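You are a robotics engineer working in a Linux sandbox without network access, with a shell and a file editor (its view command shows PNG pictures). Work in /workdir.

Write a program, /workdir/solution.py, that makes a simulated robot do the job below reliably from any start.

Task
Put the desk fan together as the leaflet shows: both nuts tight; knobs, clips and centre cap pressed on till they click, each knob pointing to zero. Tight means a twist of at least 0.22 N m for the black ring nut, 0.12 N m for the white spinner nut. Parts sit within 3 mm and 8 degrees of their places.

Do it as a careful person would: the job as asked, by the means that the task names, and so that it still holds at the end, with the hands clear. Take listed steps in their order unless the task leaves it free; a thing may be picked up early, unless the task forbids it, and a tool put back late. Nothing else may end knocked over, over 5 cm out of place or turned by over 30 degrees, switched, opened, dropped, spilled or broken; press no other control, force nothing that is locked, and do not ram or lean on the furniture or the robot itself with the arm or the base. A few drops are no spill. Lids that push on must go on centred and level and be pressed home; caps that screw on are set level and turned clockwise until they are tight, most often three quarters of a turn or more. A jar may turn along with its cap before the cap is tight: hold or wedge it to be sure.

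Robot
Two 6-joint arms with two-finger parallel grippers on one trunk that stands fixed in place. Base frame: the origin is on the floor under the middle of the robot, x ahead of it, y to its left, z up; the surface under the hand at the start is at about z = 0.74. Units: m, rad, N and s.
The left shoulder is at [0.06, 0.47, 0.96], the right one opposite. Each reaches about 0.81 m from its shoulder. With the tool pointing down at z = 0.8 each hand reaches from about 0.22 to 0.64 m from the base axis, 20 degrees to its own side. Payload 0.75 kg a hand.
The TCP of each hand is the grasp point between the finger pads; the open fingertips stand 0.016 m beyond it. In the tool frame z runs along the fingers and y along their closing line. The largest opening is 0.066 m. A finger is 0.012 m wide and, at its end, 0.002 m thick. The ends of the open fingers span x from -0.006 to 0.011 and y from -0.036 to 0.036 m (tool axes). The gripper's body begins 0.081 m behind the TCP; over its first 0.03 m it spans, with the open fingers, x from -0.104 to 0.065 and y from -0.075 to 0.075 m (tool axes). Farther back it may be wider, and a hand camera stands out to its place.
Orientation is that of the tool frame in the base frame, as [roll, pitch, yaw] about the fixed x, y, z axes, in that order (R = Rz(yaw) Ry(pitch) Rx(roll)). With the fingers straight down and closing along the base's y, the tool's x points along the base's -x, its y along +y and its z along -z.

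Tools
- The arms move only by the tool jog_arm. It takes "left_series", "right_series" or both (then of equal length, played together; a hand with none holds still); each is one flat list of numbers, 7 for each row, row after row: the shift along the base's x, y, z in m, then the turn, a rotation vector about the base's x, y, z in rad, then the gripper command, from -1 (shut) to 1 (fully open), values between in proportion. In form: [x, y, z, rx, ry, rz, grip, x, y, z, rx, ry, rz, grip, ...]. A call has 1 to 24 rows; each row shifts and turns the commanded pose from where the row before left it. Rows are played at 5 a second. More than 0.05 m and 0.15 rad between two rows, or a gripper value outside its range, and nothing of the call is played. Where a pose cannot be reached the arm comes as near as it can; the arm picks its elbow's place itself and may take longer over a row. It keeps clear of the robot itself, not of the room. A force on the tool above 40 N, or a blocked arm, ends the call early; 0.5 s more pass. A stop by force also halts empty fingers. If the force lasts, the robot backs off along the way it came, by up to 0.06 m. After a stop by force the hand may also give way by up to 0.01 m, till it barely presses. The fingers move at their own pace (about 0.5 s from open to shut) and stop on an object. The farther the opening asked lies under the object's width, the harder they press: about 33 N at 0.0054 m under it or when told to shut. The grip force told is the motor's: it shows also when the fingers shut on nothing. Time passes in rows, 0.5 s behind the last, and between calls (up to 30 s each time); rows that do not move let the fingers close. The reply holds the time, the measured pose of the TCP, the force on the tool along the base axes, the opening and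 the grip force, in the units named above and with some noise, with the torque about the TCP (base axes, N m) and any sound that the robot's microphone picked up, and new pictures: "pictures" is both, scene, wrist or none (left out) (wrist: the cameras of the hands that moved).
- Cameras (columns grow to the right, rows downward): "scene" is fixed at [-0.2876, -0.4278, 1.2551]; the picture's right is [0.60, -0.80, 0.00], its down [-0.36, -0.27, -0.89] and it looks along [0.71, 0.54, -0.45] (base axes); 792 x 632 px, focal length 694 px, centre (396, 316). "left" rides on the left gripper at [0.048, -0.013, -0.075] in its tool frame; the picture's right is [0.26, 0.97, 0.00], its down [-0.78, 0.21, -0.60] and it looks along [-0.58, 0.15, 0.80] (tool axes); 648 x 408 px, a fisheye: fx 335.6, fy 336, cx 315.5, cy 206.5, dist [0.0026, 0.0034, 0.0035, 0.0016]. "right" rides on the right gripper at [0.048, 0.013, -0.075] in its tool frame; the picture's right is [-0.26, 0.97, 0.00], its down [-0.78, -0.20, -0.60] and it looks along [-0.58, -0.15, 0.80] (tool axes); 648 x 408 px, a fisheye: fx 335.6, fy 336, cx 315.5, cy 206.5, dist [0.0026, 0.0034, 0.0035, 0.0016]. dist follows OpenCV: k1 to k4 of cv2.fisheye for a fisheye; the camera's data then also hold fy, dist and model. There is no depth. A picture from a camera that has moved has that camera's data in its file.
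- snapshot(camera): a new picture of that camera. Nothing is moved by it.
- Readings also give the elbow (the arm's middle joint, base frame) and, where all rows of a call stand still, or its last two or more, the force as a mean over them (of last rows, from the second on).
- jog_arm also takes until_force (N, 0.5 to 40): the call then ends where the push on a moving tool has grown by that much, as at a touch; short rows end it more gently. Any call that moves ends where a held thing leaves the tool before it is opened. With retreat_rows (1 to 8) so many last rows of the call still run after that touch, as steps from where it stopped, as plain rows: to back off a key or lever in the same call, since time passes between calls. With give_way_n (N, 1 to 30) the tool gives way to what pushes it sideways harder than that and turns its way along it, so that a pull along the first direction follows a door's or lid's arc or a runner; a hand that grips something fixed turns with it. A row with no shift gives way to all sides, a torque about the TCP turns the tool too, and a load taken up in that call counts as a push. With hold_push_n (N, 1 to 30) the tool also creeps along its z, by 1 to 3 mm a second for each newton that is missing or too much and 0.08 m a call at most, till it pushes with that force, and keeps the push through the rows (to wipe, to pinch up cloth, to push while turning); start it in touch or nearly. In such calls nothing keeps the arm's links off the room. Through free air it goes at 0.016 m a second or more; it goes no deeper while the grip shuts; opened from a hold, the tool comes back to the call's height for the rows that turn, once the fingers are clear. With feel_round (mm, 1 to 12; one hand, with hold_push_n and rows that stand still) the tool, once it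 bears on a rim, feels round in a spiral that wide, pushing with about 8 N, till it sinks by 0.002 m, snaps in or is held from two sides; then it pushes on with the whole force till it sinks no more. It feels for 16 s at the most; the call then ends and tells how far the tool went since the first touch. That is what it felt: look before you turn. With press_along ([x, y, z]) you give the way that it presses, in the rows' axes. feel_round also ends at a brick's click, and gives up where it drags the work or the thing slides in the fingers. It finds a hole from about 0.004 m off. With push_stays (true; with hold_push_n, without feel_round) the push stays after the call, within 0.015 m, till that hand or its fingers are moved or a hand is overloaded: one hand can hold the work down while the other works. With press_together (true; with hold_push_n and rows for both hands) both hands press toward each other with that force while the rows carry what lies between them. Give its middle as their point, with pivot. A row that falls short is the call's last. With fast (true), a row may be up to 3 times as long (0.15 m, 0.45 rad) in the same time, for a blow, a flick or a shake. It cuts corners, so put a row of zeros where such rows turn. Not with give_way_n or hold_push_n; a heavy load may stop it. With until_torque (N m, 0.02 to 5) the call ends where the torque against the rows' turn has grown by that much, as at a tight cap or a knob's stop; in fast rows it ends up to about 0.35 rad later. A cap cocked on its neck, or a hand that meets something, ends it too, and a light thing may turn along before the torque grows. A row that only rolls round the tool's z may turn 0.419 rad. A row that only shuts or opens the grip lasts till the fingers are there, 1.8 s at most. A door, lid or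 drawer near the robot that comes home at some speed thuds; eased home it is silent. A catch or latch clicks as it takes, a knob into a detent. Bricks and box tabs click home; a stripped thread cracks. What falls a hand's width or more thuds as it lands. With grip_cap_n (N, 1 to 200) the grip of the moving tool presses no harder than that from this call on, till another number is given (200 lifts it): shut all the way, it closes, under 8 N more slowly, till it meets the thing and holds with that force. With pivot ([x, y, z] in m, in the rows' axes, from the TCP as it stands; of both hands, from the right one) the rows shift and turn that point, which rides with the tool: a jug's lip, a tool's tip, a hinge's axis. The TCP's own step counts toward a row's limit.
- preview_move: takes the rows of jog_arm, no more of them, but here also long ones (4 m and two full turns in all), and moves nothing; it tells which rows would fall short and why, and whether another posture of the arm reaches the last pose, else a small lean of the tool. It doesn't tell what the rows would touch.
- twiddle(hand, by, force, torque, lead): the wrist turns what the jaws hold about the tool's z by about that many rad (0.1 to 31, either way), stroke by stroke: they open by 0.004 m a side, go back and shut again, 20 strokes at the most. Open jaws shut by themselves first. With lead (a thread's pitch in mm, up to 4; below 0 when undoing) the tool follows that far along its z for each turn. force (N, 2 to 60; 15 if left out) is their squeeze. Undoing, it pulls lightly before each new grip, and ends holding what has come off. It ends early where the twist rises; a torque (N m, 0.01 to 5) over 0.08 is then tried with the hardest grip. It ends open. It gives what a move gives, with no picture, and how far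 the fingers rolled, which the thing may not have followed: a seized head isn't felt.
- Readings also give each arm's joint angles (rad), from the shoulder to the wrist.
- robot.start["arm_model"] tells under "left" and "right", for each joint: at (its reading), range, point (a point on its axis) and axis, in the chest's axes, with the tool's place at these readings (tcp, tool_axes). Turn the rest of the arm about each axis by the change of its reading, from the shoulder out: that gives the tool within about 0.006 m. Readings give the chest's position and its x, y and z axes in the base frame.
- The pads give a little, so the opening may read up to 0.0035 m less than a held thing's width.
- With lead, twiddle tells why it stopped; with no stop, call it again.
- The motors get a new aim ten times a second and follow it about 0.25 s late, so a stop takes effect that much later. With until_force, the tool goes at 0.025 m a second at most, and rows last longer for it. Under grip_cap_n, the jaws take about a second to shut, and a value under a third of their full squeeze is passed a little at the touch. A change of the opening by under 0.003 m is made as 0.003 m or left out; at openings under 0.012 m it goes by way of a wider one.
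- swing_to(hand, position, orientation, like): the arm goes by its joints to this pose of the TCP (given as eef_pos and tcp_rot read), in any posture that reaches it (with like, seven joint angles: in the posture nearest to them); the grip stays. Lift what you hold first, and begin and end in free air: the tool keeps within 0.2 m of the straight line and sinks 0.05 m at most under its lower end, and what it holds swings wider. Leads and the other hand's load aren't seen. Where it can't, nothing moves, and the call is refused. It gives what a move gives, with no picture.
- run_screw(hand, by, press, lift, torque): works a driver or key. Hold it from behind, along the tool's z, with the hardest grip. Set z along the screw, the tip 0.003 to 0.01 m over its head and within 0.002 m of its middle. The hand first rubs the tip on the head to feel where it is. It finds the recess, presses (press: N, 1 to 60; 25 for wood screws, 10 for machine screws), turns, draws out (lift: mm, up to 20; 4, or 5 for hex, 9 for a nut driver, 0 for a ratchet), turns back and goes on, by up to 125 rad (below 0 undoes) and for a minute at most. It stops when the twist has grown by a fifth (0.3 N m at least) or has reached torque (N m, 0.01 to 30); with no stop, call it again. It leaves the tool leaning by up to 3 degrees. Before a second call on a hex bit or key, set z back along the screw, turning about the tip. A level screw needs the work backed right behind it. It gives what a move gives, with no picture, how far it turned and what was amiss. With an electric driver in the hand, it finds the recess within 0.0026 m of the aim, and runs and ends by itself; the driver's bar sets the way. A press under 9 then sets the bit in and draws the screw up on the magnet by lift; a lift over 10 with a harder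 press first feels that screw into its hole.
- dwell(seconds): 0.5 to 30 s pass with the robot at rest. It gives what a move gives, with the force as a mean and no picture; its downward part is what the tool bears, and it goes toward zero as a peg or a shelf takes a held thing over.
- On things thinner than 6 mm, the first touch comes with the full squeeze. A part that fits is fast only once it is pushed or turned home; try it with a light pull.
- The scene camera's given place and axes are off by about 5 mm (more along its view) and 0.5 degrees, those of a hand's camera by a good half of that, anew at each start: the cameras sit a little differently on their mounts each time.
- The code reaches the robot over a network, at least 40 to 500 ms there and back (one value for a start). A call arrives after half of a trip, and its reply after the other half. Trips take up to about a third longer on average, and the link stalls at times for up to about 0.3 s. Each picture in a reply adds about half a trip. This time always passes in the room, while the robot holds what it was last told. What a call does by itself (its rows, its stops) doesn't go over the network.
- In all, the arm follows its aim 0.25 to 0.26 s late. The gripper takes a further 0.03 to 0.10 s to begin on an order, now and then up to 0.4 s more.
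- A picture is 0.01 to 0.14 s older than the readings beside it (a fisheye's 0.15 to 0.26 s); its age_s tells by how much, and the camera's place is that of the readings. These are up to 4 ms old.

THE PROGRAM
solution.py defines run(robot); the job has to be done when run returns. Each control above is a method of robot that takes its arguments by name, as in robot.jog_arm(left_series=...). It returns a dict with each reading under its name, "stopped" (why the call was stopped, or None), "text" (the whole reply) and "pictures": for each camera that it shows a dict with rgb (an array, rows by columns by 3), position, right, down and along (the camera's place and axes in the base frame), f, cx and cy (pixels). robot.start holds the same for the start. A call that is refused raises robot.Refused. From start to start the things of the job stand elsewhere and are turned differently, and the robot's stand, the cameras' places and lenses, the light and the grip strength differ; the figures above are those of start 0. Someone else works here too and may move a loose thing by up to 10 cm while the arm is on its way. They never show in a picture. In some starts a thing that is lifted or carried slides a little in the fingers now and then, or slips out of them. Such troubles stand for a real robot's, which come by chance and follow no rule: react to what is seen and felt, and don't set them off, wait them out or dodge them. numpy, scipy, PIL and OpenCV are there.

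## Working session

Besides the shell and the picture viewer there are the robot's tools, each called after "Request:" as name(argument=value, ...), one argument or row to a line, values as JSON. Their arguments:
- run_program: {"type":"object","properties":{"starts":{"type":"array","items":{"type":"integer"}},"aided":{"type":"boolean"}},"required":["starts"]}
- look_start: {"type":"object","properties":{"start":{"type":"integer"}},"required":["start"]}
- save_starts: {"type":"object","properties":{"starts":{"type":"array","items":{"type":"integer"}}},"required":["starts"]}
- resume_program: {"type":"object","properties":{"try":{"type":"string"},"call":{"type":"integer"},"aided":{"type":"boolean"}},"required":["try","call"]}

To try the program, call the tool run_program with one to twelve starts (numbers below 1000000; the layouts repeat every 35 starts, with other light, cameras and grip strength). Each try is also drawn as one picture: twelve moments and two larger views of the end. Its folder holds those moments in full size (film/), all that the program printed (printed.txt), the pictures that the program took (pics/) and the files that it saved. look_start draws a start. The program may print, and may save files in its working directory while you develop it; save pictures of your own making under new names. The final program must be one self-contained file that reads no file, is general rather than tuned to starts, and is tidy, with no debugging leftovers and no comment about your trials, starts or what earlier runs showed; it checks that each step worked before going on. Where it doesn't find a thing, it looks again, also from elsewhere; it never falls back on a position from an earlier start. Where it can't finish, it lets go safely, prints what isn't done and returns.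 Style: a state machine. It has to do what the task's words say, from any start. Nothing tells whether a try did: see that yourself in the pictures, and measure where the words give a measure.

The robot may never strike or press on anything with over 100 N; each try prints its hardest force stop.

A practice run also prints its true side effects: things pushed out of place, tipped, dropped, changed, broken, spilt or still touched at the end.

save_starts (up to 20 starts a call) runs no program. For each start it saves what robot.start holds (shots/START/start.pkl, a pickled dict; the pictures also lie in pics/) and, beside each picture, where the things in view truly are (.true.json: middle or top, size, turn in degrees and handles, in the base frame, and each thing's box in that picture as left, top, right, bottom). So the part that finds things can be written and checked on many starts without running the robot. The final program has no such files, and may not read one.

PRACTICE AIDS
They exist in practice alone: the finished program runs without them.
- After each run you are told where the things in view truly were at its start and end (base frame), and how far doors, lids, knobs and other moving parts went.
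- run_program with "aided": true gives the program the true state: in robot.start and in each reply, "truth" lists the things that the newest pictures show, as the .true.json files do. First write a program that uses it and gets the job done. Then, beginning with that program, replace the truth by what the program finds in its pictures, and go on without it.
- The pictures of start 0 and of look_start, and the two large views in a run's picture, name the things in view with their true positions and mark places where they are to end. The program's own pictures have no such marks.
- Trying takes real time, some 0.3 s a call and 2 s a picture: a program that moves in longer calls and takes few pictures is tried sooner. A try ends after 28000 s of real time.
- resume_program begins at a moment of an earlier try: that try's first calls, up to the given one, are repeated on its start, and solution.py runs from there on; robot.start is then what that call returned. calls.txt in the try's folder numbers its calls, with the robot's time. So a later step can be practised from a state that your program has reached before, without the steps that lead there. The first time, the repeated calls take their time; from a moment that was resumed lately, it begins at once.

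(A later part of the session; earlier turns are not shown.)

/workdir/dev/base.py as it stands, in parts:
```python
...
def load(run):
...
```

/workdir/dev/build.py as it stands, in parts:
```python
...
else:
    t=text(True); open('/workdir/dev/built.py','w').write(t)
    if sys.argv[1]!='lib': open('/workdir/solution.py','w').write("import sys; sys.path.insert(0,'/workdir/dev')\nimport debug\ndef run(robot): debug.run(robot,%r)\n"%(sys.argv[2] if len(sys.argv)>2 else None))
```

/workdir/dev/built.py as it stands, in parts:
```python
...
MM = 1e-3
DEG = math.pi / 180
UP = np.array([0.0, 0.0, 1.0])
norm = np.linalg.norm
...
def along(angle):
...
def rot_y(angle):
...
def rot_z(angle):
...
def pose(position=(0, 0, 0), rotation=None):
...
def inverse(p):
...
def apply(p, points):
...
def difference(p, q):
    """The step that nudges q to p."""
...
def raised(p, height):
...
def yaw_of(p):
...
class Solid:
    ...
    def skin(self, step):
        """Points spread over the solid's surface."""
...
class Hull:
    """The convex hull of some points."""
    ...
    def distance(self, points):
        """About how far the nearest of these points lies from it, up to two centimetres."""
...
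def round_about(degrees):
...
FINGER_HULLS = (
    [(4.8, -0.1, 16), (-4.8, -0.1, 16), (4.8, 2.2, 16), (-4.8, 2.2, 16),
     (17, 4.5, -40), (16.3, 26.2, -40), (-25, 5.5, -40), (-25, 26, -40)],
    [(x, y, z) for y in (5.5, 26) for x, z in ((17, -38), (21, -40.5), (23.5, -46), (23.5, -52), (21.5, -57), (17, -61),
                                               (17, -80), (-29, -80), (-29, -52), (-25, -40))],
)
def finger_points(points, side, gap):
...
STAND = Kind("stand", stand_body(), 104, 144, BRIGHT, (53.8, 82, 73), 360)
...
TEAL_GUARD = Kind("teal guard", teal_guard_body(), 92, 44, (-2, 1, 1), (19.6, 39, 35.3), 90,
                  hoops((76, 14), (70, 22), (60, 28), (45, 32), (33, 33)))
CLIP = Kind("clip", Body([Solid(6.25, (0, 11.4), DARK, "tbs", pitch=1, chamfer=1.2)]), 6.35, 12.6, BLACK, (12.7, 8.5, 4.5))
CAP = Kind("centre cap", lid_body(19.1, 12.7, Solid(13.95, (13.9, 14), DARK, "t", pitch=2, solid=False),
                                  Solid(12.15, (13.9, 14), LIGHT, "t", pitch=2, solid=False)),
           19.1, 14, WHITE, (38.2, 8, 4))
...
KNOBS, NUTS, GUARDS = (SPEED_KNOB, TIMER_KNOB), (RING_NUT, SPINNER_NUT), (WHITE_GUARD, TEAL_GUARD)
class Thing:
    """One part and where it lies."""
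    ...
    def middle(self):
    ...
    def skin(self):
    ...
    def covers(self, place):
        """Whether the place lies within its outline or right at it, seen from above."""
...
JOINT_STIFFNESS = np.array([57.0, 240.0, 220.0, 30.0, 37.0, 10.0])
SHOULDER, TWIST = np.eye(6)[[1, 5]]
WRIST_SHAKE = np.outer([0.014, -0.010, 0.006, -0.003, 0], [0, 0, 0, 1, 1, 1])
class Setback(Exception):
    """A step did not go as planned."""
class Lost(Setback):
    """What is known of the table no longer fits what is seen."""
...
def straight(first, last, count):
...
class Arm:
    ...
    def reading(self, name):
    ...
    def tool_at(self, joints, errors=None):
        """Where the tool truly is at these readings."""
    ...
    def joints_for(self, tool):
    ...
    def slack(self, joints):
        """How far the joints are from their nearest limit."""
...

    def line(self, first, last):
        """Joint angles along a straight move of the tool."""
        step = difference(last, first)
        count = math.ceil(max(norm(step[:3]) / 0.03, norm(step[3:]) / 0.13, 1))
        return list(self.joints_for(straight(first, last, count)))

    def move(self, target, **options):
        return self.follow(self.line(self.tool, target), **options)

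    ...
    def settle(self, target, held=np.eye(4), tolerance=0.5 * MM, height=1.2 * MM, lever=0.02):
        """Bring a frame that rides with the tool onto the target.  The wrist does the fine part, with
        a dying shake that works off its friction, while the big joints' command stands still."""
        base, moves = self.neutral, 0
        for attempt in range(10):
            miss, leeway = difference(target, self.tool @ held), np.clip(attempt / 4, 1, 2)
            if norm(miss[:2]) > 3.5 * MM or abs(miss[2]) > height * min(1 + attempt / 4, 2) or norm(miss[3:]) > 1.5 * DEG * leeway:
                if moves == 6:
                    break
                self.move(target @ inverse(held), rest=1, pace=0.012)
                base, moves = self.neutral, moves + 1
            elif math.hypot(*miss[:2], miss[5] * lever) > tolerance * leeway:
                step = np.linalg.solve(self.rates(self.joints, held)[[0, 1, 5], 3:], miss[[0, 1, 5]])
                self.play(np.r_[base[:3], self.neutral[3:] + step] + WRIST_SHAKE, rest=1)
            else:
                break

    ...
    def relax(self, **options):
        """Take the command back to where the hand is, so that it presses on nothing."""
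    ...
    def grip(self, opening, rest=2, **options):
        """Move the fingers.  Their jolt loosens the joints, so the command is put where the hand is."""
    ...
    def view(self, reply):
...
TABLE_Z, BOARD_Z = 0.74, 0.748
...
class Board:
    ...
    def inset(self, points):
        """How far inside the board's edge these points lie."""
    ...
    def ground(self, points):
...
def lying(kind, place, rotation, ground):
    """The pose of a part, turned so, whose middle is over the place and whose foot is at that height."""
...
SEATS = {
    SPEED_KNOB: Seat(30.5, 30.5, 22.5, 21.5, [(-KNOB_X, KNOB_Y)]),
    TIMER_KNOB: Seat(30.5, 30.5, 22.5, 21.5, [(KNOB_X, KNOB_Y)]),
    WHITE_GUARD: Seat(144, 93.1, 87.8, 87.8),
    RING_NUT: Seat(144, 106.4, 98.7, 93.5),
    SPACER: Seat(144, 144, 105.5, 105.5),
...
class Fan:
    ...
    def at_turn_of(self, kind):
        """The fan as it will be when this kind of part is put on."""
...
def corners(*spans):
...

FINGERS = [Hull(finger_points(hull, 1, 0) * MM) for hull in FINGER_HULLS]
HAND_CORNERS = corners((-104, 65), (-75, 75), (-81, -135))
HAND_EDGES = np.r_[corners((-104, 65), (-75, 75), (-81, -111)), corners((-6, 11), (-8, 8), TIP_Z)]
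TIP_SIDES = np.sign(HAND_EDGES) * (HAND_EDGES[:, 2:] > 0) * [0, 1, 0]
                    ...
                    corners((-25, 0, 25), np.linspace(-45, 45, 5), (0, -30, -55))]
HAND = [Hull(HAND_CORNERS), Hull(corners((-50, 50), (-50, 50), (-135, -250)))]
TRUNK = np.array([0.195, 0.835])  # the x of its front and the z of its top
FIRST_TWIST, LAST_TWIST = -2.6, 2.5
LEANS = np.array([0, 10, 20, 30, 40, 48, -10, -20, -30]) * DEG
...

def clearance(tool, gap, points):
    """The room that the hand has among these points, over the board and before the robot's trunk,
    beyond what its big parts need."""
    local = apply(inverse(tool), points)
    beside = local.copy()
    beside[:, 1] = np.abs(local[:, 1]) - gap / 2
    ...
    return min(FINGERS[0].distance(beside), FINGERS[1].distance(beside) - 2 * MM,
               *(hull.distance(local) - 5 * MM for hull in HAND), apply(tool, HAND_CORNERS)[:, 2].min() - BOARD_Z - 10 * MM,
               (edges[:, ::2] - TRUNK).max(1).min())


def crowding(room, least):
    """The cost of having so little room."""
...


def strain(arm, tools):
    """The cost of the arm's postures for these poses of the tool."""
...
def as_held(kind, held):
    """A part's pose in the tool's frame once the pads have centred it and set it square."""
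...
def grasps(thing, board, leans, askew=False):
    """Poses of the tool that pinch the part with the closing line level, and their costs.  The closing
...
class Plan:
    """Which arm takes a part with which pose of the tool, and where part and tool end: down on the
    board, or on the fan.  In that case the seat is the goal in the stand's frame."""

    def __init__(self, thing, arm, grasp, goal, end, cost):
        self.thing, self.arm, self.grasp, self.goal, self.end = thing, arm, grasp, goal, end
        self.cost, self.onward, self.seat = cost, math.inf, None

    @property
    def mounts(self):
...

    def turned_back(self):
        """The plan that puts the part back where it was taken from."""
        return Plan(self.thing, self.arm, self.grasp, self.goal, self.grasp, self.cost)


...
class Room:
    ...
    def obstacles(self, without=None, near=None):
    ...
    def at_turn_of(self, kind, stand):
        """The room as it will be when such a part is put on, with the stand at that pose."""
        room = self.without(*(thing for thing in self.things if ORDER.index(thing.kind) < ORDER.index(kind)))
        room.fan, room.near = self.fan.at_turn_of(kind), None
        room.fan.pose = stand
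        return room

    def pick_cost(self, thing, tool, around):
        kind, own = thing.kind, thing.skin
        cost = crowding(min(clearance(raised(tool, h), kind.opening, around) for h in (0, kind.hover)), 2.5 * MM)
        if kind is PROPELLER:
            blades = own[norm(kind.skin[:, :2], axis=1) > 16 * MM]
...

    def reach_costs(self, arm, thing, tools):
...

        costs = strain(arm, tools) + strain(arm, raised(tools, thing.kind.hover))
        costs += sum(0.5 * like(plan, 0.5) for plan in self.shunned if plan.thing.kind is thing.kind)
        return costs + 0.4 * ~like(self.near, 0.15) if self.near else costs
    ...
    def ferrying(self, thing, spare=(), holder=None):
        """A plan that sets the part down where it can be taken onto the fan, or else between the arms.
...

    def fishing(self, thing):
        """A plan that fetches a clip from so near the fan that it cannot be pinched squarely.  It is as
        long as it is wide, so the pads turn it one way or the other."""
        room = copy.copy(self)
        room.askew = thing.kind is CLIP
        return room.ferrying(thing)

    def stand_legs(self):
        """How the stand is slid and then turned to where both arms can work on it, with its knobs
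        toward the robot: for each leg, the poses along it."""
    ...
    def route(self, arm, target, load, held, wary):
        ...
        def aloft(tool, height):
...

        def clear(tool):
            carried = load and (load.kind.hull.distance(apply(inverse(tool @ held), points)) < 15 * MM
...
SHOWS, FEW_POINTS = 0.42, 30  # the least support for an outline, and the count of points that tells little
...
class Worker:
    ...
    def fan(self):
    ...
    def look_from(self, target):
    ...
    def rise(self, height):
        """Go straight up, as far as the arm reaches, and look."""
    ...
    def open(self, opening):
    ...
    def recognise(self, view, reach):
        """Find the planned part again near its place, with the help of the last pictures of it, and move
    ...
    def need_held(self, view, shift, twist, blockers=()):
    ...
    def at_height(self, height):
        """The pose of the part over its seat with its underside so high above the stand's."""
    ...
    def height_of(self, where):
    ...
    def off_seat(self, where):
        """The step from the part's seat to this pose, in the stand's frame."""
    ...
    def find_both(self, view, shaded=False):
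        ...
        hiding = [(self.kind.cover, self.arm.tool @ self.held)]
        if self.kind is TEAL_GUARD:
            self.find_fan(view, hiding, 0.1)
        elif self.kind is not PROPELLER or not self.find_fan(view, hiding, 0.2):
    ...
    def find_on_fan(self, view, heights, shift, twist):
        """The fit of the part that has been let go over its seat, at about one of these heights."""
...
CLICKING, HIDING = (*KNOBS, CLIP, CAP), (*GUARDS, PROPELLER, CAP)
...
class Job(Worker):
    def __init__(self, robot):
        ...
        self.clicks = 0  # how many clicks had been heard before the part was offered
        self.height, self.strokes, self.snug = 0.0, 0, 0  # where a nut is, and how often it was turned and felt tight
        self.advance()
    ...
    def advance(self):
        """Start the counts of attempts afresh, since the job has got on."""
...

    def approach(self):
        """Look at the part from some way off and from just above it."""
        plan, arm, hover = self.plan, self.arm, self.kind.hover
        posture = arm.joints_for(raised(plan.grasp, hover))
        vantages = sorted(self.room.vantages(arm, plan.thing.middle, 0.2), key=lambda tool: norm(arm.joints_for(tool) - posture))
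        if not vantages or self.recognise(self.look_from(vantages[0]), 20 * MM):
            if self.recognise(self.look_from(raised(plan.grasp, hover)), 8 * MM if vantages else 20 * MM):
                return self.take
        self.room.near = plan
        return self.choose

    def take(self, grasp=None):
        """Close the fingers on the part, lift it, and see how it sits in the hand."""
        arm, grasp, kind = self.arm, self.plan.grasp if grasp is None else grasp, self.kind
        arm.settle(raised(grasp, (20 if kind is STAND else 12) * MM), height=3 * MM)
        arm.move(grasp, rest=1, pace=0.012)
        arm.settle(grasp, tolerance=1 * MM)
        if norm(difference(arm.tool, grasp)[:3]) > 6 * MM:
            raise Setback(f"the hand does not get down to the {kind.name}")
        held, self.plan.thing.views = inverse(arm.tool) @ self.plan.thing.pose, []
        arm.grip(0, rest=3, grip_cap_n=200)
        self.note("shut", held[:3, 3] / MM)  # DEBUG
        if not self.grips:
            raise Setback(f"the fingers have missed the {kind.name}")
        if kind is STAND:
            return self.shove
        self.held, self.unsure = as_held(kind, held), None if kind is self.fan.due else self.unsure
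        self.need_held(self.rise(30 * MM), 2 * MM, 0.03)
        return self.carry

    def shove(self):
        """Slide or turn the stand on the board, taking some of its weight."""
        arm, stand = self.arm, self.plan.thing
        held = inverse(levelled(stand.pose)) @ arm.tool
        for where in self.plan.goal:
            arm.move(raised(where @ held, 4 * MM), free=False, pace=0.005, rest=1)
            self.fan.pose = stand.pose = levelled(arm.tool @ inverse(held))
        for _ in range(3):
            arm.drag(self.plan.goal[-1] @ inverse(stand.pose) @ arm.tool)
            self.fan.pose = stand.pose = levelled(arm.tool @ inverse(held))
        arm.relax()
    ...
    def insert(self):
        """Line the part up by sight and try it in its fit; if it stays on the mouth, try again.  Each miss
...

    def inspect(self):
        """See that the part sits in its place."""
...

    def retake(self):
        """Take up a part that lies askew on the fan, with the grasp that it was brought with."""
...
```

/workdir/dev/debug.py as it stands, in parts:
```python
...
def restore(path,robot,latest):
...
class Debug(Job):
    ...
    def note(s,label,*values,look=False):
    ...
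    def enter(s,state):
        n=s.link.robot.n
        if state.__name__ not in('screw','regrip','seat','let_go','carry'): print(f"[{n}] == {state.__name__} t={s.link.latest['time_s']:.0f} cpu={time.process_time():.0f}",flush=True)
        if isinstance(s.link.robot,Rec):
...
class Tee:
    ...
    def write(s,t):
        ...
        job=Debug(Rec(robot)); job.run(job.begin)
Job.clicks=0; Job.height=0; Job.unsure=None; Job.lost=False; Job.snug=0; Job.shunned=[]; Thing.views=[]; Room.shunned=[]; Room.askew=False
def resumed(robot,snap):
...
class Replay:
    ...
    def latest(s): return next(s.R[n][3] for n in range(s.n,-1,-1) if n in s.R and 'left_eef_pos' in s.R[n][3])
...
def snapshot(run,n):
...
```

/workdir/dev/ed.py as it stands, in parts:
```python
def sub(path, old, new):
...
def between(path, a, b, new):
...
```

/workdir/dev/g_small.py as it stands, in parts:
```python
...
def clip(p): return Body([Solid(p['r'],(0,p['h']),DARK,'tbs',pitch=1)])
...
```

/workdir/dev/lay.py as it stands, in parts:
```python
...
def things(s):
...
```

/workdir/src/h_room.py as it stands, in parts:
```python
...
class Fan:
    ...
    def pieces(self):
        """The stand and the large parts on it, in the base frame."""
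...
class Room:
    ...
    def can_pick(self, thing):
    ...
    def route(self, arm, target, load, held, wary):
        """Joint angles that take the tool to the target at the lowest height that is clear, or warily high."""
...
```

```bash
cd /workdir && cat dev/ed.py; python - <<'E'
import re,glob,numpy as np
for key in ('aimed','shut'):
    F=[]
    for f in glob.glob('runs/0[56]*/log.txt'):
        for l in open(f):
            if f'  {key} ' in l:
                F.append([float(x) for x in re.search(r'F=\[(.*?)\]',l)[1].split()])
    F=np.array(F); print(key,len(F),np.quantile(F[:,2],[0,.5,.9,.98,.995,1]),np.quantile(np.linalg.norm(F,axis=1),[.5,.9,.98,.995,1]))
E
grep -n "def take" -A20 src/j_job.py; grep -n "askew" src/*.py dev/debug.py | cut -c1-150
```

```text
def sub(path, old, new):
    path='/workdir/'+path
    t=open(path).read(); assert t.count(old)==1, (path, old, t.count(old)); open(path,'w').write(t.replace(old,new))
def between(path, a, b, new):
    path='/workdir/'+path
    t=open(path).read(); i=t.index(a); j=t.index(b,i); open(path,'w').write(t[:i]+new+t[j:])
aimed 526 [-4.9    -0.6     1.5     3.1     3.5375  4.4   ] [ 3.69391088 10.87624641 16.92423842 18.99199665 21.55991651]
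shut 510 [-6.7    0.     0.91   3.182  9.547 22.8  ] [ 2.84692803  7.74794757 11.5623654  14.97538859 24.67569655]
128:    def take(self, grasp=None):
129-        """Close the fingers on the part, lift it, and see how it sits in the hand."""
130-        arm, grasp, kind = self.arm, self.plan.grasp if grasp is None else grasp, self.kind
131-        arm.settle(raised(grasp, (20 if kind is STAND else 12) * MM), height=3 * MM)
132-        arm.move(grasp, rest=1, pace=0.012)
133-        arm.settle(grasp, tolerance=1 * MM)
134-        if norm(difference(arm.tool, grasp)[:3]) > 6 * MM:
135-            raise Setback(f"the hand does not get down to the {kind.name}")
136-        held, self.plan.thing.views = inverse(arm.tool) @ self.plan.thing.pose, []
137-        arm.grip(0, rest=3, grip_cap_n=200)
138-        self.note("shut", held[:3, 3] / MM)  # DEBUG
139-        if not self.grips:
140-            raise Setback(f"the fingers have missed the {kind.name}")
141-        if kind is STAND:
142-            return self.shove
143-        self.held, self.unsure = as_held(kind, held), None if kind is self.fan.due else self.unsure
144-        self.need_held(self.rise(30 * MM), 2 * MM, 0.03)
145-        return self.carry
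146-
147-    def shove(self):
148-        """Slide or turn the stand on the board, taking some of its weight."""
src/h_room.py:149:def grasps(thing, board, leans, askew=False):
src/h_room.py:151:    line is square to the part's axis unless it may be askew."""
src/h_room.py:171:    usable = (askew | (skews < (0.1 if tipped else 0.35))) & (lowest + lifts < thing.skin[:, 2].max() - 2.5 * MM)
src/h_room.py:212:        self.near, self.shunned, self.askew = None, [], False
src/h_room.py:261:        tools, around = grasps(thing, self.board, LEANS, self.askew)[0], self.obstacles(thing, thing.middle)
src/h_room.py:292:        tools, own_costs = (holder.tool[None], np.zeros(1)) if holder else grasps(thing, self.board, leans, self.askew)
src/h_room.py:412:        room.askew = thing.kind is CLIP
src/i_skills.py:233:            askew = [guesses[0] @ pose(0.3 * tilt * MM * UP, rot_z(way * DEG) @ rot_y(tilt * DEG) @ rot_z((yaw - way) * DEG))
src/i_skills.py:235:            fit = max(fit, sight(view, self.kind.body, askew, 6 * MM, 0.1, 12 * MM, blockers, tries=12), key=lambda fit: fit.suppo
src/j_job.py:372:        """Take up a part that lies askew on the fan, with the grasp that it was brought with."""
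dev/debug.py:91:Job.clicks=0; Job.height=0; Job.unsure=None; Job.lost=False; Job.snug=0; Job.shunned=[]; Thing.views=[]; Room.shunned=[]; Room.askew=F
```

```bash
cd /workdir && rm -rf /tmp/src_061 && cp -r src /tmp/src_061 && python - <<'E'
import sys; sys.path.insert(0,'dev')
from ed import sub, between
# --- settle stops when the hand bears on something
sub('src/f_arm.py','''        a dying shake that works off its friction, while the big joints' command stands still."""''',
'''        a dying shake that works off its friction, while the big joints' command stands still.
        It ends early where the hand has come down on something."""''')
sub('src/f_arm.py','''np.clip(attempt / 4, 1, 2)
''','''np.clip(attempt / 4, 1, 2)
            if miss[2] < 0 and self.reading("contact_force")[2] > TOUCH:
                self.relax()
                break
''')
sub('src/f_arm.py','''SHOULDER, TWIST = ''','''TOUCH = 12.0  # N upward, well above what friction shows in free air
SHOULDER, TWIST = ''')

# --- the hand's shape
between('src/h_room.py','FINGERS = [Hull(','HAND_EDGES =','''class Hand:
    """The gripper's body and the wrist behind it, as convex pieces given by their corners."""

    def __init__(self, *pieces):
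        self.corners = np.concatenate(pieces)
        self.hulls = [Hull(piece) for piece in (*pieces, corners((-50, 50), (-50, 50), (-135, -250)))]


FINGERS = [Hull(finger_points(hull, 1, 0) * MM) for hull in FINGER_HULLS]
# As a rule the hand is given the room of a box.  In a tight place its rail, spur and camera alone count.
BOXED_HAND = Hand(corners((-104, 65), (-75, 75), (-81, -135)))
BARE_HAND = Hand(np.r_[corners((-24, 20), (-75, 75), (-71, -100)), corners((-40, 29), (-22, 22), (-71, -100))],
                 np.concatenate([corners(x, (-25, 25), z) for x, z in ((-104, -94), (-113, -116), ((-75, 28), -136), ((-40, 28), -84))]),
                 corners((20, 65), (-22, 22), (-70, -92)))
REACH_IN = 0.1  # how far the hand goes along its own axis into a tight place
''')
sub('src/h_room.py','''HAND = [Hull(HAND_CORNERS), Hull(corners((-50, 50), (-50, 50), (-135, -250)))]
''','')
sub('src/h_room.py','def clearance(tool, gap, points):','def clearance(tool, gap, points, hand=BOXED_HAND):')
sub('src/h_room.py','for hull in HAND), apply(tool, HAND_CORNERS)','for hull in hand.hulls), apply(tool, hand.corners)')
sub('src/h_room.py','''def crowding(room, least):''','''def backed(tool, distance):
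    return tool @ pose(-distance * UP)


def crowding(room, least):''')
sub('src/h_room.py','''    board, or on the fan.  In that case the seat is the goal in the stand's frame."""''',
'''    board, or on the fan.  In that case the seat is the goal in the stand's frame.  A plan is tight
    if the hand has to reach in under the fan for the part."""''')
sub('src/h_room.py','''        self.cost, self.onward, self.seat = cost, math.inf, None''','''        self.cost, self.onward, self.seat, self.tight = cost, math.inf, None, False''')
sub('src/h_room.py','''        """The plan that puts the part back where it was taken from."""
        return Plan(self.thing, self.arm, self.grasp, self.goal, self.grasp, self.cost)''',
'''        """The plan that puts the part back where it was taken from, instead of onto the fan."""
        return Plan(self.thing, self.arm, self.grasp, self.goal, self.grasp, self.cost) if self.mounts else self''')
sub('src/h_room.py','self.near, self.shunned, self.askew = None, [], False','self.near, self.shunned, self.tight = None, [], False')
sub('src/h_room.py','grasps(thing, self.board, LEANS, self.askew)','grasps(thing, self.board, LEANS, self.tight)')
sub('src/h_room.py','grasps(thing, self.board, leans, self.askew)','grasps(thing, self.board, leans, self.tight)')
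sub('src/h_room.py','def grasps(thing, board, leans, askew=False):','def grasps(thing, board, leans, tight=False):')
sub('src/h_room.py','''    line is square to the part's axis unless it may be askew."""''','''    line is square to the part's axis.  In a tight place a clip may be taken askew: it is as long as it
    is wide, so the pads turn it one way or the other."""''')
sub('src/h_room.py','''    usable = (askew | (skews < (0.1 if tipped else 0.35))) & (lowest + lifts < thing.skin[:, 2].max() - 2.5 * MM)''',
'''    square = (tight and kind is CLIP) | (skews < (0.1 if tipped else 0.35))
    usable = square & (lowest + lifts < thing.skin[:, 2].max() - 2.5 * MM)''')
sub('src/h_room.py','''        cost = crowding(min(clearance(raised(tool, h), kind.opening, around) for h in (0, kind.hover)), 2.5 * MM)
''','''        hand, way = BOXED_HAND, [tool, raised(tool, kind.hover)]
        if self.tight:
            hand, way = BARE_HAND, [backed(tool, distance) for distance in np.linspace(0, REACH_IN, 5)]
            way += [raised(way[-1], height) for height in (0.03, 0.06, 0.09)]
        cost = crowding(min(clearance(step, kind.opening, around, hand) for step in way), 2.5 * MM)
''')
sub('src/h_room.py','''        costs = strain(arm, tools) + strain(arm, raised(tools, thing.kind.hover))
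''','''        costs = strain(arm, tools) + strain(arm, backed(tools, REACH_IN) if self.tight else raised(tools, thing.kind.hover))
''')
between('src/h_room.py','    def fishing(self, thing):','    def stand_legs','''    def fishing(self, thing):
        """A plan that fetches a part from so near the fan that the hand cannot come down on it."""
        room = copy.copy(self)
        room.tight = True
        if plan := room.ferrying(thing):
            plan.tight = True
        return plan

''')
sub('src/h_room.py','''        room.fan, room.near = self.fan.at_turn_of(kind), None
''','''        room.fan, room.near, room.tight = self.fan.at_turn_of(kind), None, False
''')
t=open('src/h_room.py').read(); i=t.index('        def clear(tool):')
open('src/h_room.py','w').write(t[:i]+'''        def room_at(tool):
            room = clearance(tool, max(arm.opening, arm.gap), points)
            return min(room, load.kind.hull.distance(apply(inverse(tool @ held), points)) - 3 * MM) if load else room

        def clear(tool):
            drags = load and apply(tool @ held, load.kind.skin)[:, 2].min() < BOARD_Z + 15 * MM
            return not drags and tool[2, 3] > BOARD_Z + 35 * MM and room_at(tool) > 12 * MM

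        def foot_of_climb(tool):
            """A load climbs clear of the fan's overhang, and well inside the board's edge in case it falls."""
            def cost(foot):
                return 0.3 * norm(foot[:3, 3] - tool[:3, 3]) + max(0.0, 0.1 - self.board.inset((foot @ held)[:3, 3]))

            if not load or tool[2, 3] > BOARD_Z + 0.11:
                return tool
            steps = [distance * (along(angle * DEG) + UP / 4) for distance in (0.03, 0.06, 0.09) for angle in range(0, 360, 45)]
            least = min(room_at(tool) - 2 * MM, 10 * MM)
            for foot in sorted([tool] + [pose(step) @ tool for step in steps], key=cost):
                way = [*straight(tool, foot, 4), *(aloft(foot, height) for height in np.arange(0.82, 0.95, 0.025))]
                if arm.slack(arm.joints_for(foot)) > 0 and all(room_at(step) > least for step in way):
                    return foot
            return tool

        here, points = arm.tool, self.obstacles(load)
        feet = foot_of_climb(here), foot_of_climb(target)
        for height in (1.0,) if wary else (0.0, 0.83, 0.87, 0.91, 0.95, 0.98, 1.01):
            out, back = feet if height > 0.85 else (here, target)
            first, last = aloft(out, height), aloft(back, height)
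            start, end = arm.joints_for(first), arm.joints_for(last)
            count = 2 + int(norm(first[:3, 3] - last[:3, 3]) / 0.015 + np.abs(end - start).max() / 0.15)
            if all(map(clear, arm.tool_at(np.linspace(start, end, count)))):
                break
        return arm.line(here, out, first) + [start, end, end] + arm.line(last, back, target)
''')
between('src/f_arm.py','    def line(self, first, last):','    def move(self','''    def line(self, *stops):
        """Joint angles along straight moves of the tool from each stop to the next."""
        path = []
        for first, last in zip(stops, stops[1:]):
            step = difference(last, first)
            count = math.ceil(max(norm(step[:3]) / 0.03, norm(step[3:]) / 0.13, 1))
            path += list(self.joints_for(straight(first, last, count)))
        return path

''')

# --- job
between('src/j_job.py','    def approach(self):','    def shove(self):','''    def approach(self):
        """Look at the part from some way off and from just above it."""
        def hovering():
            return backed(plan.grasp, REACH_IN) if plan.tight else raised(plan.grasp, self.kind.hover)

        plan, arm = self.plan, self.arm
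        posture = arm.joints_for(hovering())
        vantages = sorted(self.room.vantages(arm, plan.thing.middle, 0.2), key=lambda tool: norm(arm.joints_for(tool) - posture))
        direct = plan.tight or not vantages
        if direct or self.recognise(self.look_from(vantages[0]), 20 * MM):
            if self.recognise(self.look_from(hovering()), 20 * MM if direct else 8 * MM):
                return self.fish if plan.tight else self.take
        self.room.near = plan
        return self.choose

    def pinch(self, before, grasp):
        """Go by way of a pose just before the grasp, and close the fingers on the part.  Returns its pose in the tool's frame."""
        arm = self.arm
        arm.settle(before, height=3 * MM)
        arm.move(grasp, rest=1, pace=0.012)
        arm.settle(grasp, tolerance=1 * MM)
        if norm(difference(arm.tool, grasp)[:3]) > 6 * MM:
            raise Setback(f"the hand does not get down to the {self.kind.name}")
        held, self.plan.thing.views = inverse(arm.tool) @ self.plan.thing.pose, []
        arm.grip(0, rest=3, grip_cap_n=200)
        self.note("shut", held[:3, 3] / MM)  # DEBUG
        if not self.grips:
            raise Setback(f"the fingers have missed the {self.kind.name}")
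        return held

    def take(self, grasp=None):
        """Come down on the part and grip it."""
        grasp = self.plan.grasp if grasp is None else grasp
        if self.kind is STAND:
            self.pinch(raised(grasp, 20 * MM), grasp)
            return self.shove
        self.held = as_held(self.kind, self.pinch(raised(grasp, 12 * MM), grasp))
        return self.lift

    def fish(self):
        """Reach in under the fan and grip the part.  Whatever happens, the hand comes out the way it went in."""
        arm, plan = self.arm, self.plan
        outside = arm.tool
        try:
            self.recognise(arm.view(arm.move(backed(plan.grasp, 35 * MM), pace=0.012, rest=2, look=True)), 8 * MM)
            self.held = as_held(self.kind, self.pinch(backed(plan.grasp, 20 * MM), plan.grasp))
        finally:
            arm.move(outside, pace=0.012, rest=1)
        return self.lift

    def lift(self):
        """Lift the part, and see how it sits in the hand."""
        self.unsure = None if self.kind is self.fan.due else self.unsure
        self.need_held(self.rise(30 * MM), 2 * MM, 0.03)
        return self.carry

''')
between('src/j_job.py','    def inspect(self):','    def retake(self):','''    def appraise(self, view):
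        """Find the part that has been let go.  Tells how well it shows, whether it stands upright over its seat,
        and whether it is down on it."""
        kind, seat = self.kind, SEATS[self.kind]
        fit = self.find_on_fan(view, [seat.end, seat.rest] + [seat.mouth] * (kind not in CLICKING), (1 * MM, 1 * MM, 2 * MM), 0.04)
        self.plan.thing.pose, self.height = fit.pose, self.height_of(fit.pose)
        miss = self.off_seat(fit.pose)
        upright = fit.support > SHOWS and norm(miss[:2]) < 2.5 * MM and norm(miss[3:5]) < 6 * DEG
        return fit.support, upright, upright and miss[2] < 2.5 * MM and (kind is not TEAL_GUARD or abs(miss[5]) < 4 * DEG)

    def reappraise(self):
        """One picture may mislead, so look from other sides.  If they show no better, the hand comes back."""
        above, place = self.arm.tool, self.at_height(SEATS[self.kind].end)[:3, 3]
        vantages = sorted(self.room.vantages(self.arm, place, 0.19), key=lambda tool: -norm(difference(tool, above)[3:]))
        for tool in vantages[:2] + [above]:
            support, upright, home = self.appraise(self.look_from(tool))
            if home:
                break
        return support, upright, home

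    def inspect(self):
        """See that the part sits in its place."""
        kind, seat, thing = self.kind, SEATS[self.kind], self.plan.thing
        done = kind not in CLICKING + NUTS or self.fast
        support, upright, home = self.appraise(self.rise(30 * MM))
        if done and not home and kind not in CLICKING:
            support, upright, home = self.reappraise()
        if done and upright and kind in KNOBS and abs(self.off_seat(thing.pose)[5]) > 3 * DEG and self.strokes < 3:
            return self.dial
        if done and (home or kind in CLICKING):
            self.room.things.remove(thing)
            self.fan.parts.append(Thing(kind, self.plan.seat))
            self.plan, self.unsure, self.offered = None, None, False
            self.advance()
            return self.choose
        if upright and kind in CLICKING + NUTS and self.height < (seat.mouth + seat.rest) / 2 + 1 * MM:
            return self.tap if kind in CLICKING else self.regrip
        if support > 0.55 and (kind not in NUTS or self.height > seat.rest + 2 * MM) and self.setbacks % 2 == 0:
            return self.retake
        raise Lost(f"the {kind.name} is not in its place")

    def dial(self):
        """Turn a knob that has clicked on until it points to zero."""
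        plan, zero = self.plan, self.at_height(SEATS[self.kind].end)
        self.strokes += 1
        plan.thing.pose = zero @ pose(rotation=rot_z(self.off_seat(plan.thing.pose)[5]))
        grasp = plan.thing.pose @ inverse(plan.goal) @ plan.end
        held = self.pinch(raised(grasp, 12 * MM), grasp)
        self.arm.move(zero @ inverse(held), free=False, pace=0.004, rest=1)
        return self.let_go

''')
sub('src/i_skills.py','''        if self.kind is TEAL_GUARD:
            guesses += [guesses[0] @ round_about(yaw) for yaw in (-9, -6, -3, 3, 6, 9)]''','''        if self.kind in (*KNOBS, TEAL_GUARD):
            guesses += [guesses[0] @ round_about(yaw) for yaw in (-9, -6, -3, 3, 6, 9)]''')
sub('src/j_job.py','''# where a nut is, and how often it was turned and felt tight''','''# how high it sits, and how often it was turned and felt tight''')
sub('dev/debug.py','Room.askew=False','Room.tight=False; Plan.tight=False')
sub('dev/debug.py',"'let_go','carry')","'let_go','carry','lift')")
E
python dev/build.py lib && grep -n "HAND_CORNERS\|HAND\b" dev/built.py | cut -c1-100; sed -n '/def route/,/return arm.line/p' dev/built.py | head -14
```

```text
1403:BOXED_HAND = Hand(corners((-104, 65), (-75, 75), (-81, -135)))
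1404:BARE_HAND = Hand(np.r_[corners((-24, 20), (-75, 75), (-71, -100)), corners((-40, 29), (-22, 22)
1419:def clearance(tool, gap, points, hand=BOXED_HAND):
1562:        hand, way = BOXED_HAND, [tool, raised(tool, kind.hover)]
1564:            hand, way = BARE_HAND, [backed(tool, distance) for distance in np.linspace(0, REACH
    def route(self, arm, target, load, held, wary):
        """Joint angles that take the tool to the target at the lowest height that is clear, or warily high."""
        def aloft(tool, height):
            tool = raised(tool, max(0.0, height - tool[2, 3]))
            for _ in range(60):
                if arm.joints_for(tool)[2] > JOINT_RANGE[0, 2]:
                    break
                tool = pose(3 * MM * unit((arm.shoulder - tool[:3, 3]) * [1, 1, 0])) @ tool
            return tool

        def room_at(tool):
            room = clearance(tool, max(arm.opening, arm.gap), points)
            return min(room, load.kind.hull.distance(apply(inverse(tool @ held), points)) - 3 * MM) if load else room
```

```bash
cd /workdir && python - <<'E'
import sys; sys.path.insert(0,'dev')
from ed import sub, between
sub('src/h_room.py','''            if not load or tool[2, 3] > BOARD_Z + 0.11:''','''            if not load or tool[2, 3] > BOARD_Z + 0.11 or self.fan.pieces[0].covers((tool @ held)[:3, 3]):''')
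sub('src/h_room.py','least = min(room_at(tool) - 2 * MM, 10 * MM)','least = min(room_at(tool) + 1 * MM, 10 * MM)')
sub('src/j_job.py','''            self.recognise(arm.view(arm.move(backed(plan.grasp, 35 * MM), pace=0.012, rest=2, look=True)), 8 * MM)
''','''            if not self.recognise(arm.view(arm.move(backed(plan.grasp, 35 * MM), pace=0.012, rest=2, look=True)), 8 * MM):
                raise Setback(f"the {self.kind.name} does not lie as it seemed to")
''')
E
python dev/build.py lib; cat > dev/t_route.py <<'E'
import sys,time; sys.path.insert(0,'/workdir/dev')
import debug,built; from debug import *
for run in sorted(glob.glob('runs/060_*'))[:8]:
    out=[]
    for f in sorted(glob.glob(run+'/snap/*_offer.pkl'))+sorted(glob.glob(run+'/snap/*_put_down.pkl')):
        n=int(os.path.basename(f)[:4]); r=Replay(run,n,10**9); job,state,r.T=restore(f,r,r.latest())
        arm=job.arm; stops=[]; line=Arm.line
        Arm.line=lambda s,*a:(stops.append(a),line(s,*a))[1]
        target=job.at_height(SEATS[job.kind].top+12*MM)@inverse(job.held) if state=='offer' else raised(job.plan.end,30*MM)
        t=time.process_time(); job.room.route(arm,target,job.plan.thing,job.held,False); t=time.process_time()-t; Arm.line=line
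        d=lambda a,b:','.join('%d'%round(x) for x in (b-a)[:2,3]*1e3)
        out.append(f"{job.kind.name[:3] if state!='offer' else job.kind.name[:3].upper()}@{job.plan.thing.middle[0]*100:.0f}:{d(*stops[0][:2])}/{d(*stops[1][:0:-1])}".replace('/0,0','').replace(':0,0','')+(f'[{t:.1f}s]' if t>.5 else ''))
    print(run[-3:],*out)
E
python dev/t_route.py; cat > dev/t_fish2.py <<'E'
import sys,time; sys.path.insert(0,'/workdir/dev')
import debug,built; from debug import *
job,state,r=debug.snapshot('runs/060_start147',600)
room=job.room; room.fan.parts=room.fan.parts[:8]; room.things=[]; room.near=None; room.shunned=[]
c=room.fan.pose[:2,3]; print(c*1e3,yaw_of(room.fan.pose)/DEG); rng=np.random.default_rng(0)
tight=copy.copy(room); tight.tight=True
for rad in (.07,.08,.09,.1,.11,.12,.13,.14,.15):
  row=''
  for kind,tip in ((CLIP,0),(CLIP,90),(CAP,0)):
    for a in range(-180,180,15):
        spot=c+rad*along(a*DEG)[:2]; th=Thing(kind,lying(kind,spot,rot_z(rng.uniform(0,6.3))@rot_y(tip*DEG),room.board.ground(spot))); room.things=tight.things=[th]
        if np.all(np.abs(apply(inverse(room.fan.pose),[*spot,0])[:2]/MM-(0,-22))<np.array((62,72))+kind.radius/MM) or spot[0]<.25: row+='#'; continue
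        row+='o' if room.can_pick(th) else ('f' if room.fishing(th) else '?') if tight.can_pick(th) else '.'
    row+='   '
  print('%.2f'%rad,row)
E
time python dev/t_fish2.py
```

```text
128 SPE@37 TIM@28:90,0 WHI@56:-60,0 RIN@56:-42,-42 SPA@40 PRO@35:64,-64 SPI@49:0,-90 TEA@53 CLI@54:-21,21 CLI@42:0,30 CLI@53:0,30 CLI@55:0,30 CEN@31:64,64 spa@37 cli@47:0,90/0,-30 cli@42
129 SPE@50 TIM@33 WHI@56:-30,0 RIN@57:-42,-42 SPA@30:90,0 PRO@34:30,0 SPI@50:0,-60 TEA@48:21,21 CLI@34:30,0 CLI@30:64,-64 CLI@38 CLI@55 CEN@33:42,42 cli@34 cli@30 spe@59 spi@48 cli@30:60,0
131 SPE@33:60,0 TIM@47:-21,-21 WHI@63:-64,-64 RIN@47:0,-30 SPA@37:0,-90 PRO@35:30,0 SPI@46 TEA@46 CLI@31:64,-64 CLI@30:60,0 CLI@57:-60,0 CLI@27:90,0 CLI@55 CEN@33:64,64 spe@40 tim@28 rin@43 cli@30/64,-64 cli@64:-90,0/0,-30
133 TIM@53:-64,64 WHI@55:-30,0 RIN@50 SPA@44 PRO@32:60,0 SPI@43 TEA@52 CLI@38:0,90 CLI@56:-42,42 CLI@54 CLI@30:90,0 CEN@34:30,0 spe@31 cli@28 rin@62
136 SPE@42 TIM@30 WHI@52 WHI@51:-21,-21 RIN@56:-64,-64 SPA@33:42,-42 PRO@35:30,0 SPI@30:64,-64 TEA@55:-60,0 CLI@37 CLI@41 CLI@57:-21,21 CLI@55 CEN@48 spe@43 tim@29 cli@42:0,90/21,21 cli@41
138 SPE@50 TIM@35:90,0 WHI@62:-30,0 RIN@61:-64,-64 SPA@67:-64,-64 PRO@37:90,0 SPI@48 TEA@59:0,-30 CLI@41:64,64 CLI@40:30,0 CLI@52:0,60 CLI@45 CEN@45 cen@33 spi@44 cli@64:-64,64/90,0 cli@31 cli@37
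143 SPE@33:60,0 TIM@57:-60,0 WHI@53 RIN@49:0,-60 SPA@57:-42,42 PRO@34:64,-64 SPI@38 TEA@51 CLI@35:64,64 CLI@49:0,90 CLI@52:0,30 CEN@54:0,60 spi@34 cli@38 tim@60 rin@56 spi@35 cli@40/0,-60
144 SPE@45 TIM@38 WHI@54 RIN@32:64,-64 SPA@41 PRO@37:30,0 SPI@38:0,-90 TEA@56:-30,0 CLI@43 CLI@35:30,0 CLI@35:30,0 CLI@55 CEN@43:30,0 cen@33 cli@45 spe@28:90,0 cli@35:30,0
Still running in the background as job /tmp/bash_jobs.1000/bfca84dd0607 (pid 10273).
```

```bash
ls /tmp/bash_jobs.1000/bfca84dd0607; cat /tmp/bash_jobs.1000/bfca84dd0607/stdout; cat /tmp/bash_jobs.1000/bfca84dd0607/stderr; cat /tmp/bash_jobs.1000/bfca84dd0607/rc; ps aux | grep python | head
```

```text
pid
stderr
stdout
waiter
128 SPE@37 TIM@28:90,0 WHI@56:-60,0 RIN@56:-42,-42 SPA@40 PRO@35:64,-64 SPI@49:0,-90 TEA@53 CLI@54:-21,21 CLI@42:0,30 CLI@53:0,30 CLI@55:0,30 CEN@31:64,64 spa@37 cli@47:0,90/0,-30 cli@42
129 SPE@50 TIM@33 WHI@56:-30,0 RIN@57:-42,-42 SPA@30:90,0 PRO@34:30,0 SPI@50:0,-60 TEA@48:21,21 CLI@34:30,0 CLI@30:64,-64 CLI@38 CLI@55 CEN@33:42,42 cli@34 cli@30 spe@59 spi@48 cli@30:60,0
131 SPE@33:60,0 TIM@47:-21,-21 WHI@63:-64,-64 RIN@47:0,-30 SPA@37:0,-90 PRO@35:30,0 SPI@46 TEA@46 CLI@31:64,-64 CLI@30:60,0 CLI@57:-60,0 CLI@27:90,0 CLI@55 CEN@33:64,64 spe@40 tim@28 rin@43 cli@30/64,-64 cli@64:-90,0/0,-30
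133 TIM@53:-64,64 WHI@55:-30,0 RIN@50 SPA@44 PRO@32:60,0 SPI@43 TEA@52 CLI@38:0,90 CLI@56:-42,42 CLI@54 CLI@30:90,0 CEN@34:30,0 spe@31 cli@28 rin@62
136 SPE@42 TIM@30 WHI@52 WHI@51:-21,-21 RIN@56:-64,-64 SPA@33:42,-42 PRO@35:30,0 SPI@30:64,-64 TEA@55:-60,0 CLI@37 CLI@41 CLI@57:-21,21 CLI@55 CEN@48 spe@43 tim@29 cli@42:0,90/21,21 cli@41
138 SPE@50 TIM@35:90,0 WHI@62:-30,0 RIN@61:-64,-64 SPA@67:-64,-64 PRO@37:90,0 SPI@48 TEA@59:0,-30 CLI@41:64,64 CLI@40:30,0 CLI@52:0,60 CLI@45 CEN@45 cen@33 spi@44 cli@64:-64,64/90,0 cli@31 cli@37
143 SPE@33:60,0 TIM@57:-60,0 WHI@53 RIN@49:0,-60 SPA@57:-42,42 PRO@34:64,-64 SPI@38 TEA@51 CLI@35:64,64 CLI@49:0,90 CLI@52:0,30 CEN@54:0,60 spi@34 cli@38 tim@60 rin@56 spi@35 cli@40/0,-60
144 SPE@45 TIM@38 WHI@54 RIN@32:64,-64 SPA@41 PRO@37:30,0 SPI@38:0,-90 TEA@56:-30,0 CLI@43 CLI@35:30,0 CLI@35:30,0 CLI@55 CEN@43:30,0 cen@33 cli@45 spe@28:90,0 cli@35:30,0
agent    10304  0.0  0.0   4320  2664 ?        S    09:38   0:00 grep pythoncat: /tmp/bash_jobs.1000/bfca84dd0607/rc: No such file or directory
```

```bash
cd /workdir; wc -l src/*; cat dev/t_fish2.py; df -h /workdir | tail -1
```

```text
      0 src/__pycache__
    101 src/a_geometry.py
    191 src/b_shapes.py
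    182 src/c_view.py
     58 src/d_fingers.py
    148 src/e_parts.py
    303 src/f_arm.py
    310 src/g_finding.py
    566 src/h_room.py
      7 src/header.txt
    248 src/i_skills.py
    470 src/j_job.py
   2584 total
import sys,time; sys.path.insert(0,'/workdir/dev')
import debug,built; from debug import *
job,state,r=debug.snapshot('runs/060_start147',600)
room=job.room; room.fan.parts=room.fan.parts[:8]; room.things=[]; room.near=None; room.shunned=[]
c=room.fan.pose[:2,3]; print(c*1e3,yaw_of(room.fan.pose)/DEG); rng=np.random.default_rng(0)
tight=copy.copy(room); tight.tight=True
for rad in (.07,.08,.09,.1,.11,.12,.13,.14,.15):
  row=''
  for kind,tip in ((CLIP,0),(CLIP,90),(CAP,0)):
    for a in range(-180,180,15):
        spot=c+rad*along(a*DEG)[:2]; th=Thing(kind,lying(kind,spot,rot_z(rng.uniform(0,6.3))@rot_y(tip*DEG),room.board.ground(spot))); room.things=tight.things=[th]
        if np.all(np.abs(apply(inverse(room.fan.pose),[*spot,0])[:2]/MM-(0,-22))<np.array((62,72))+kind.radius/MM) or spot[0]<.25: row+='#'; continue
        row+='o' if room.can_pick(th) else ('f' if room.fishing(th) else '?') if tight.can_pick(th) else '.'
    row+='   '
  print('%.2f'%rad,row)
/dev/vda        252G   29G   53G  36% /wc: src/__pycache__: Is a directory
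```

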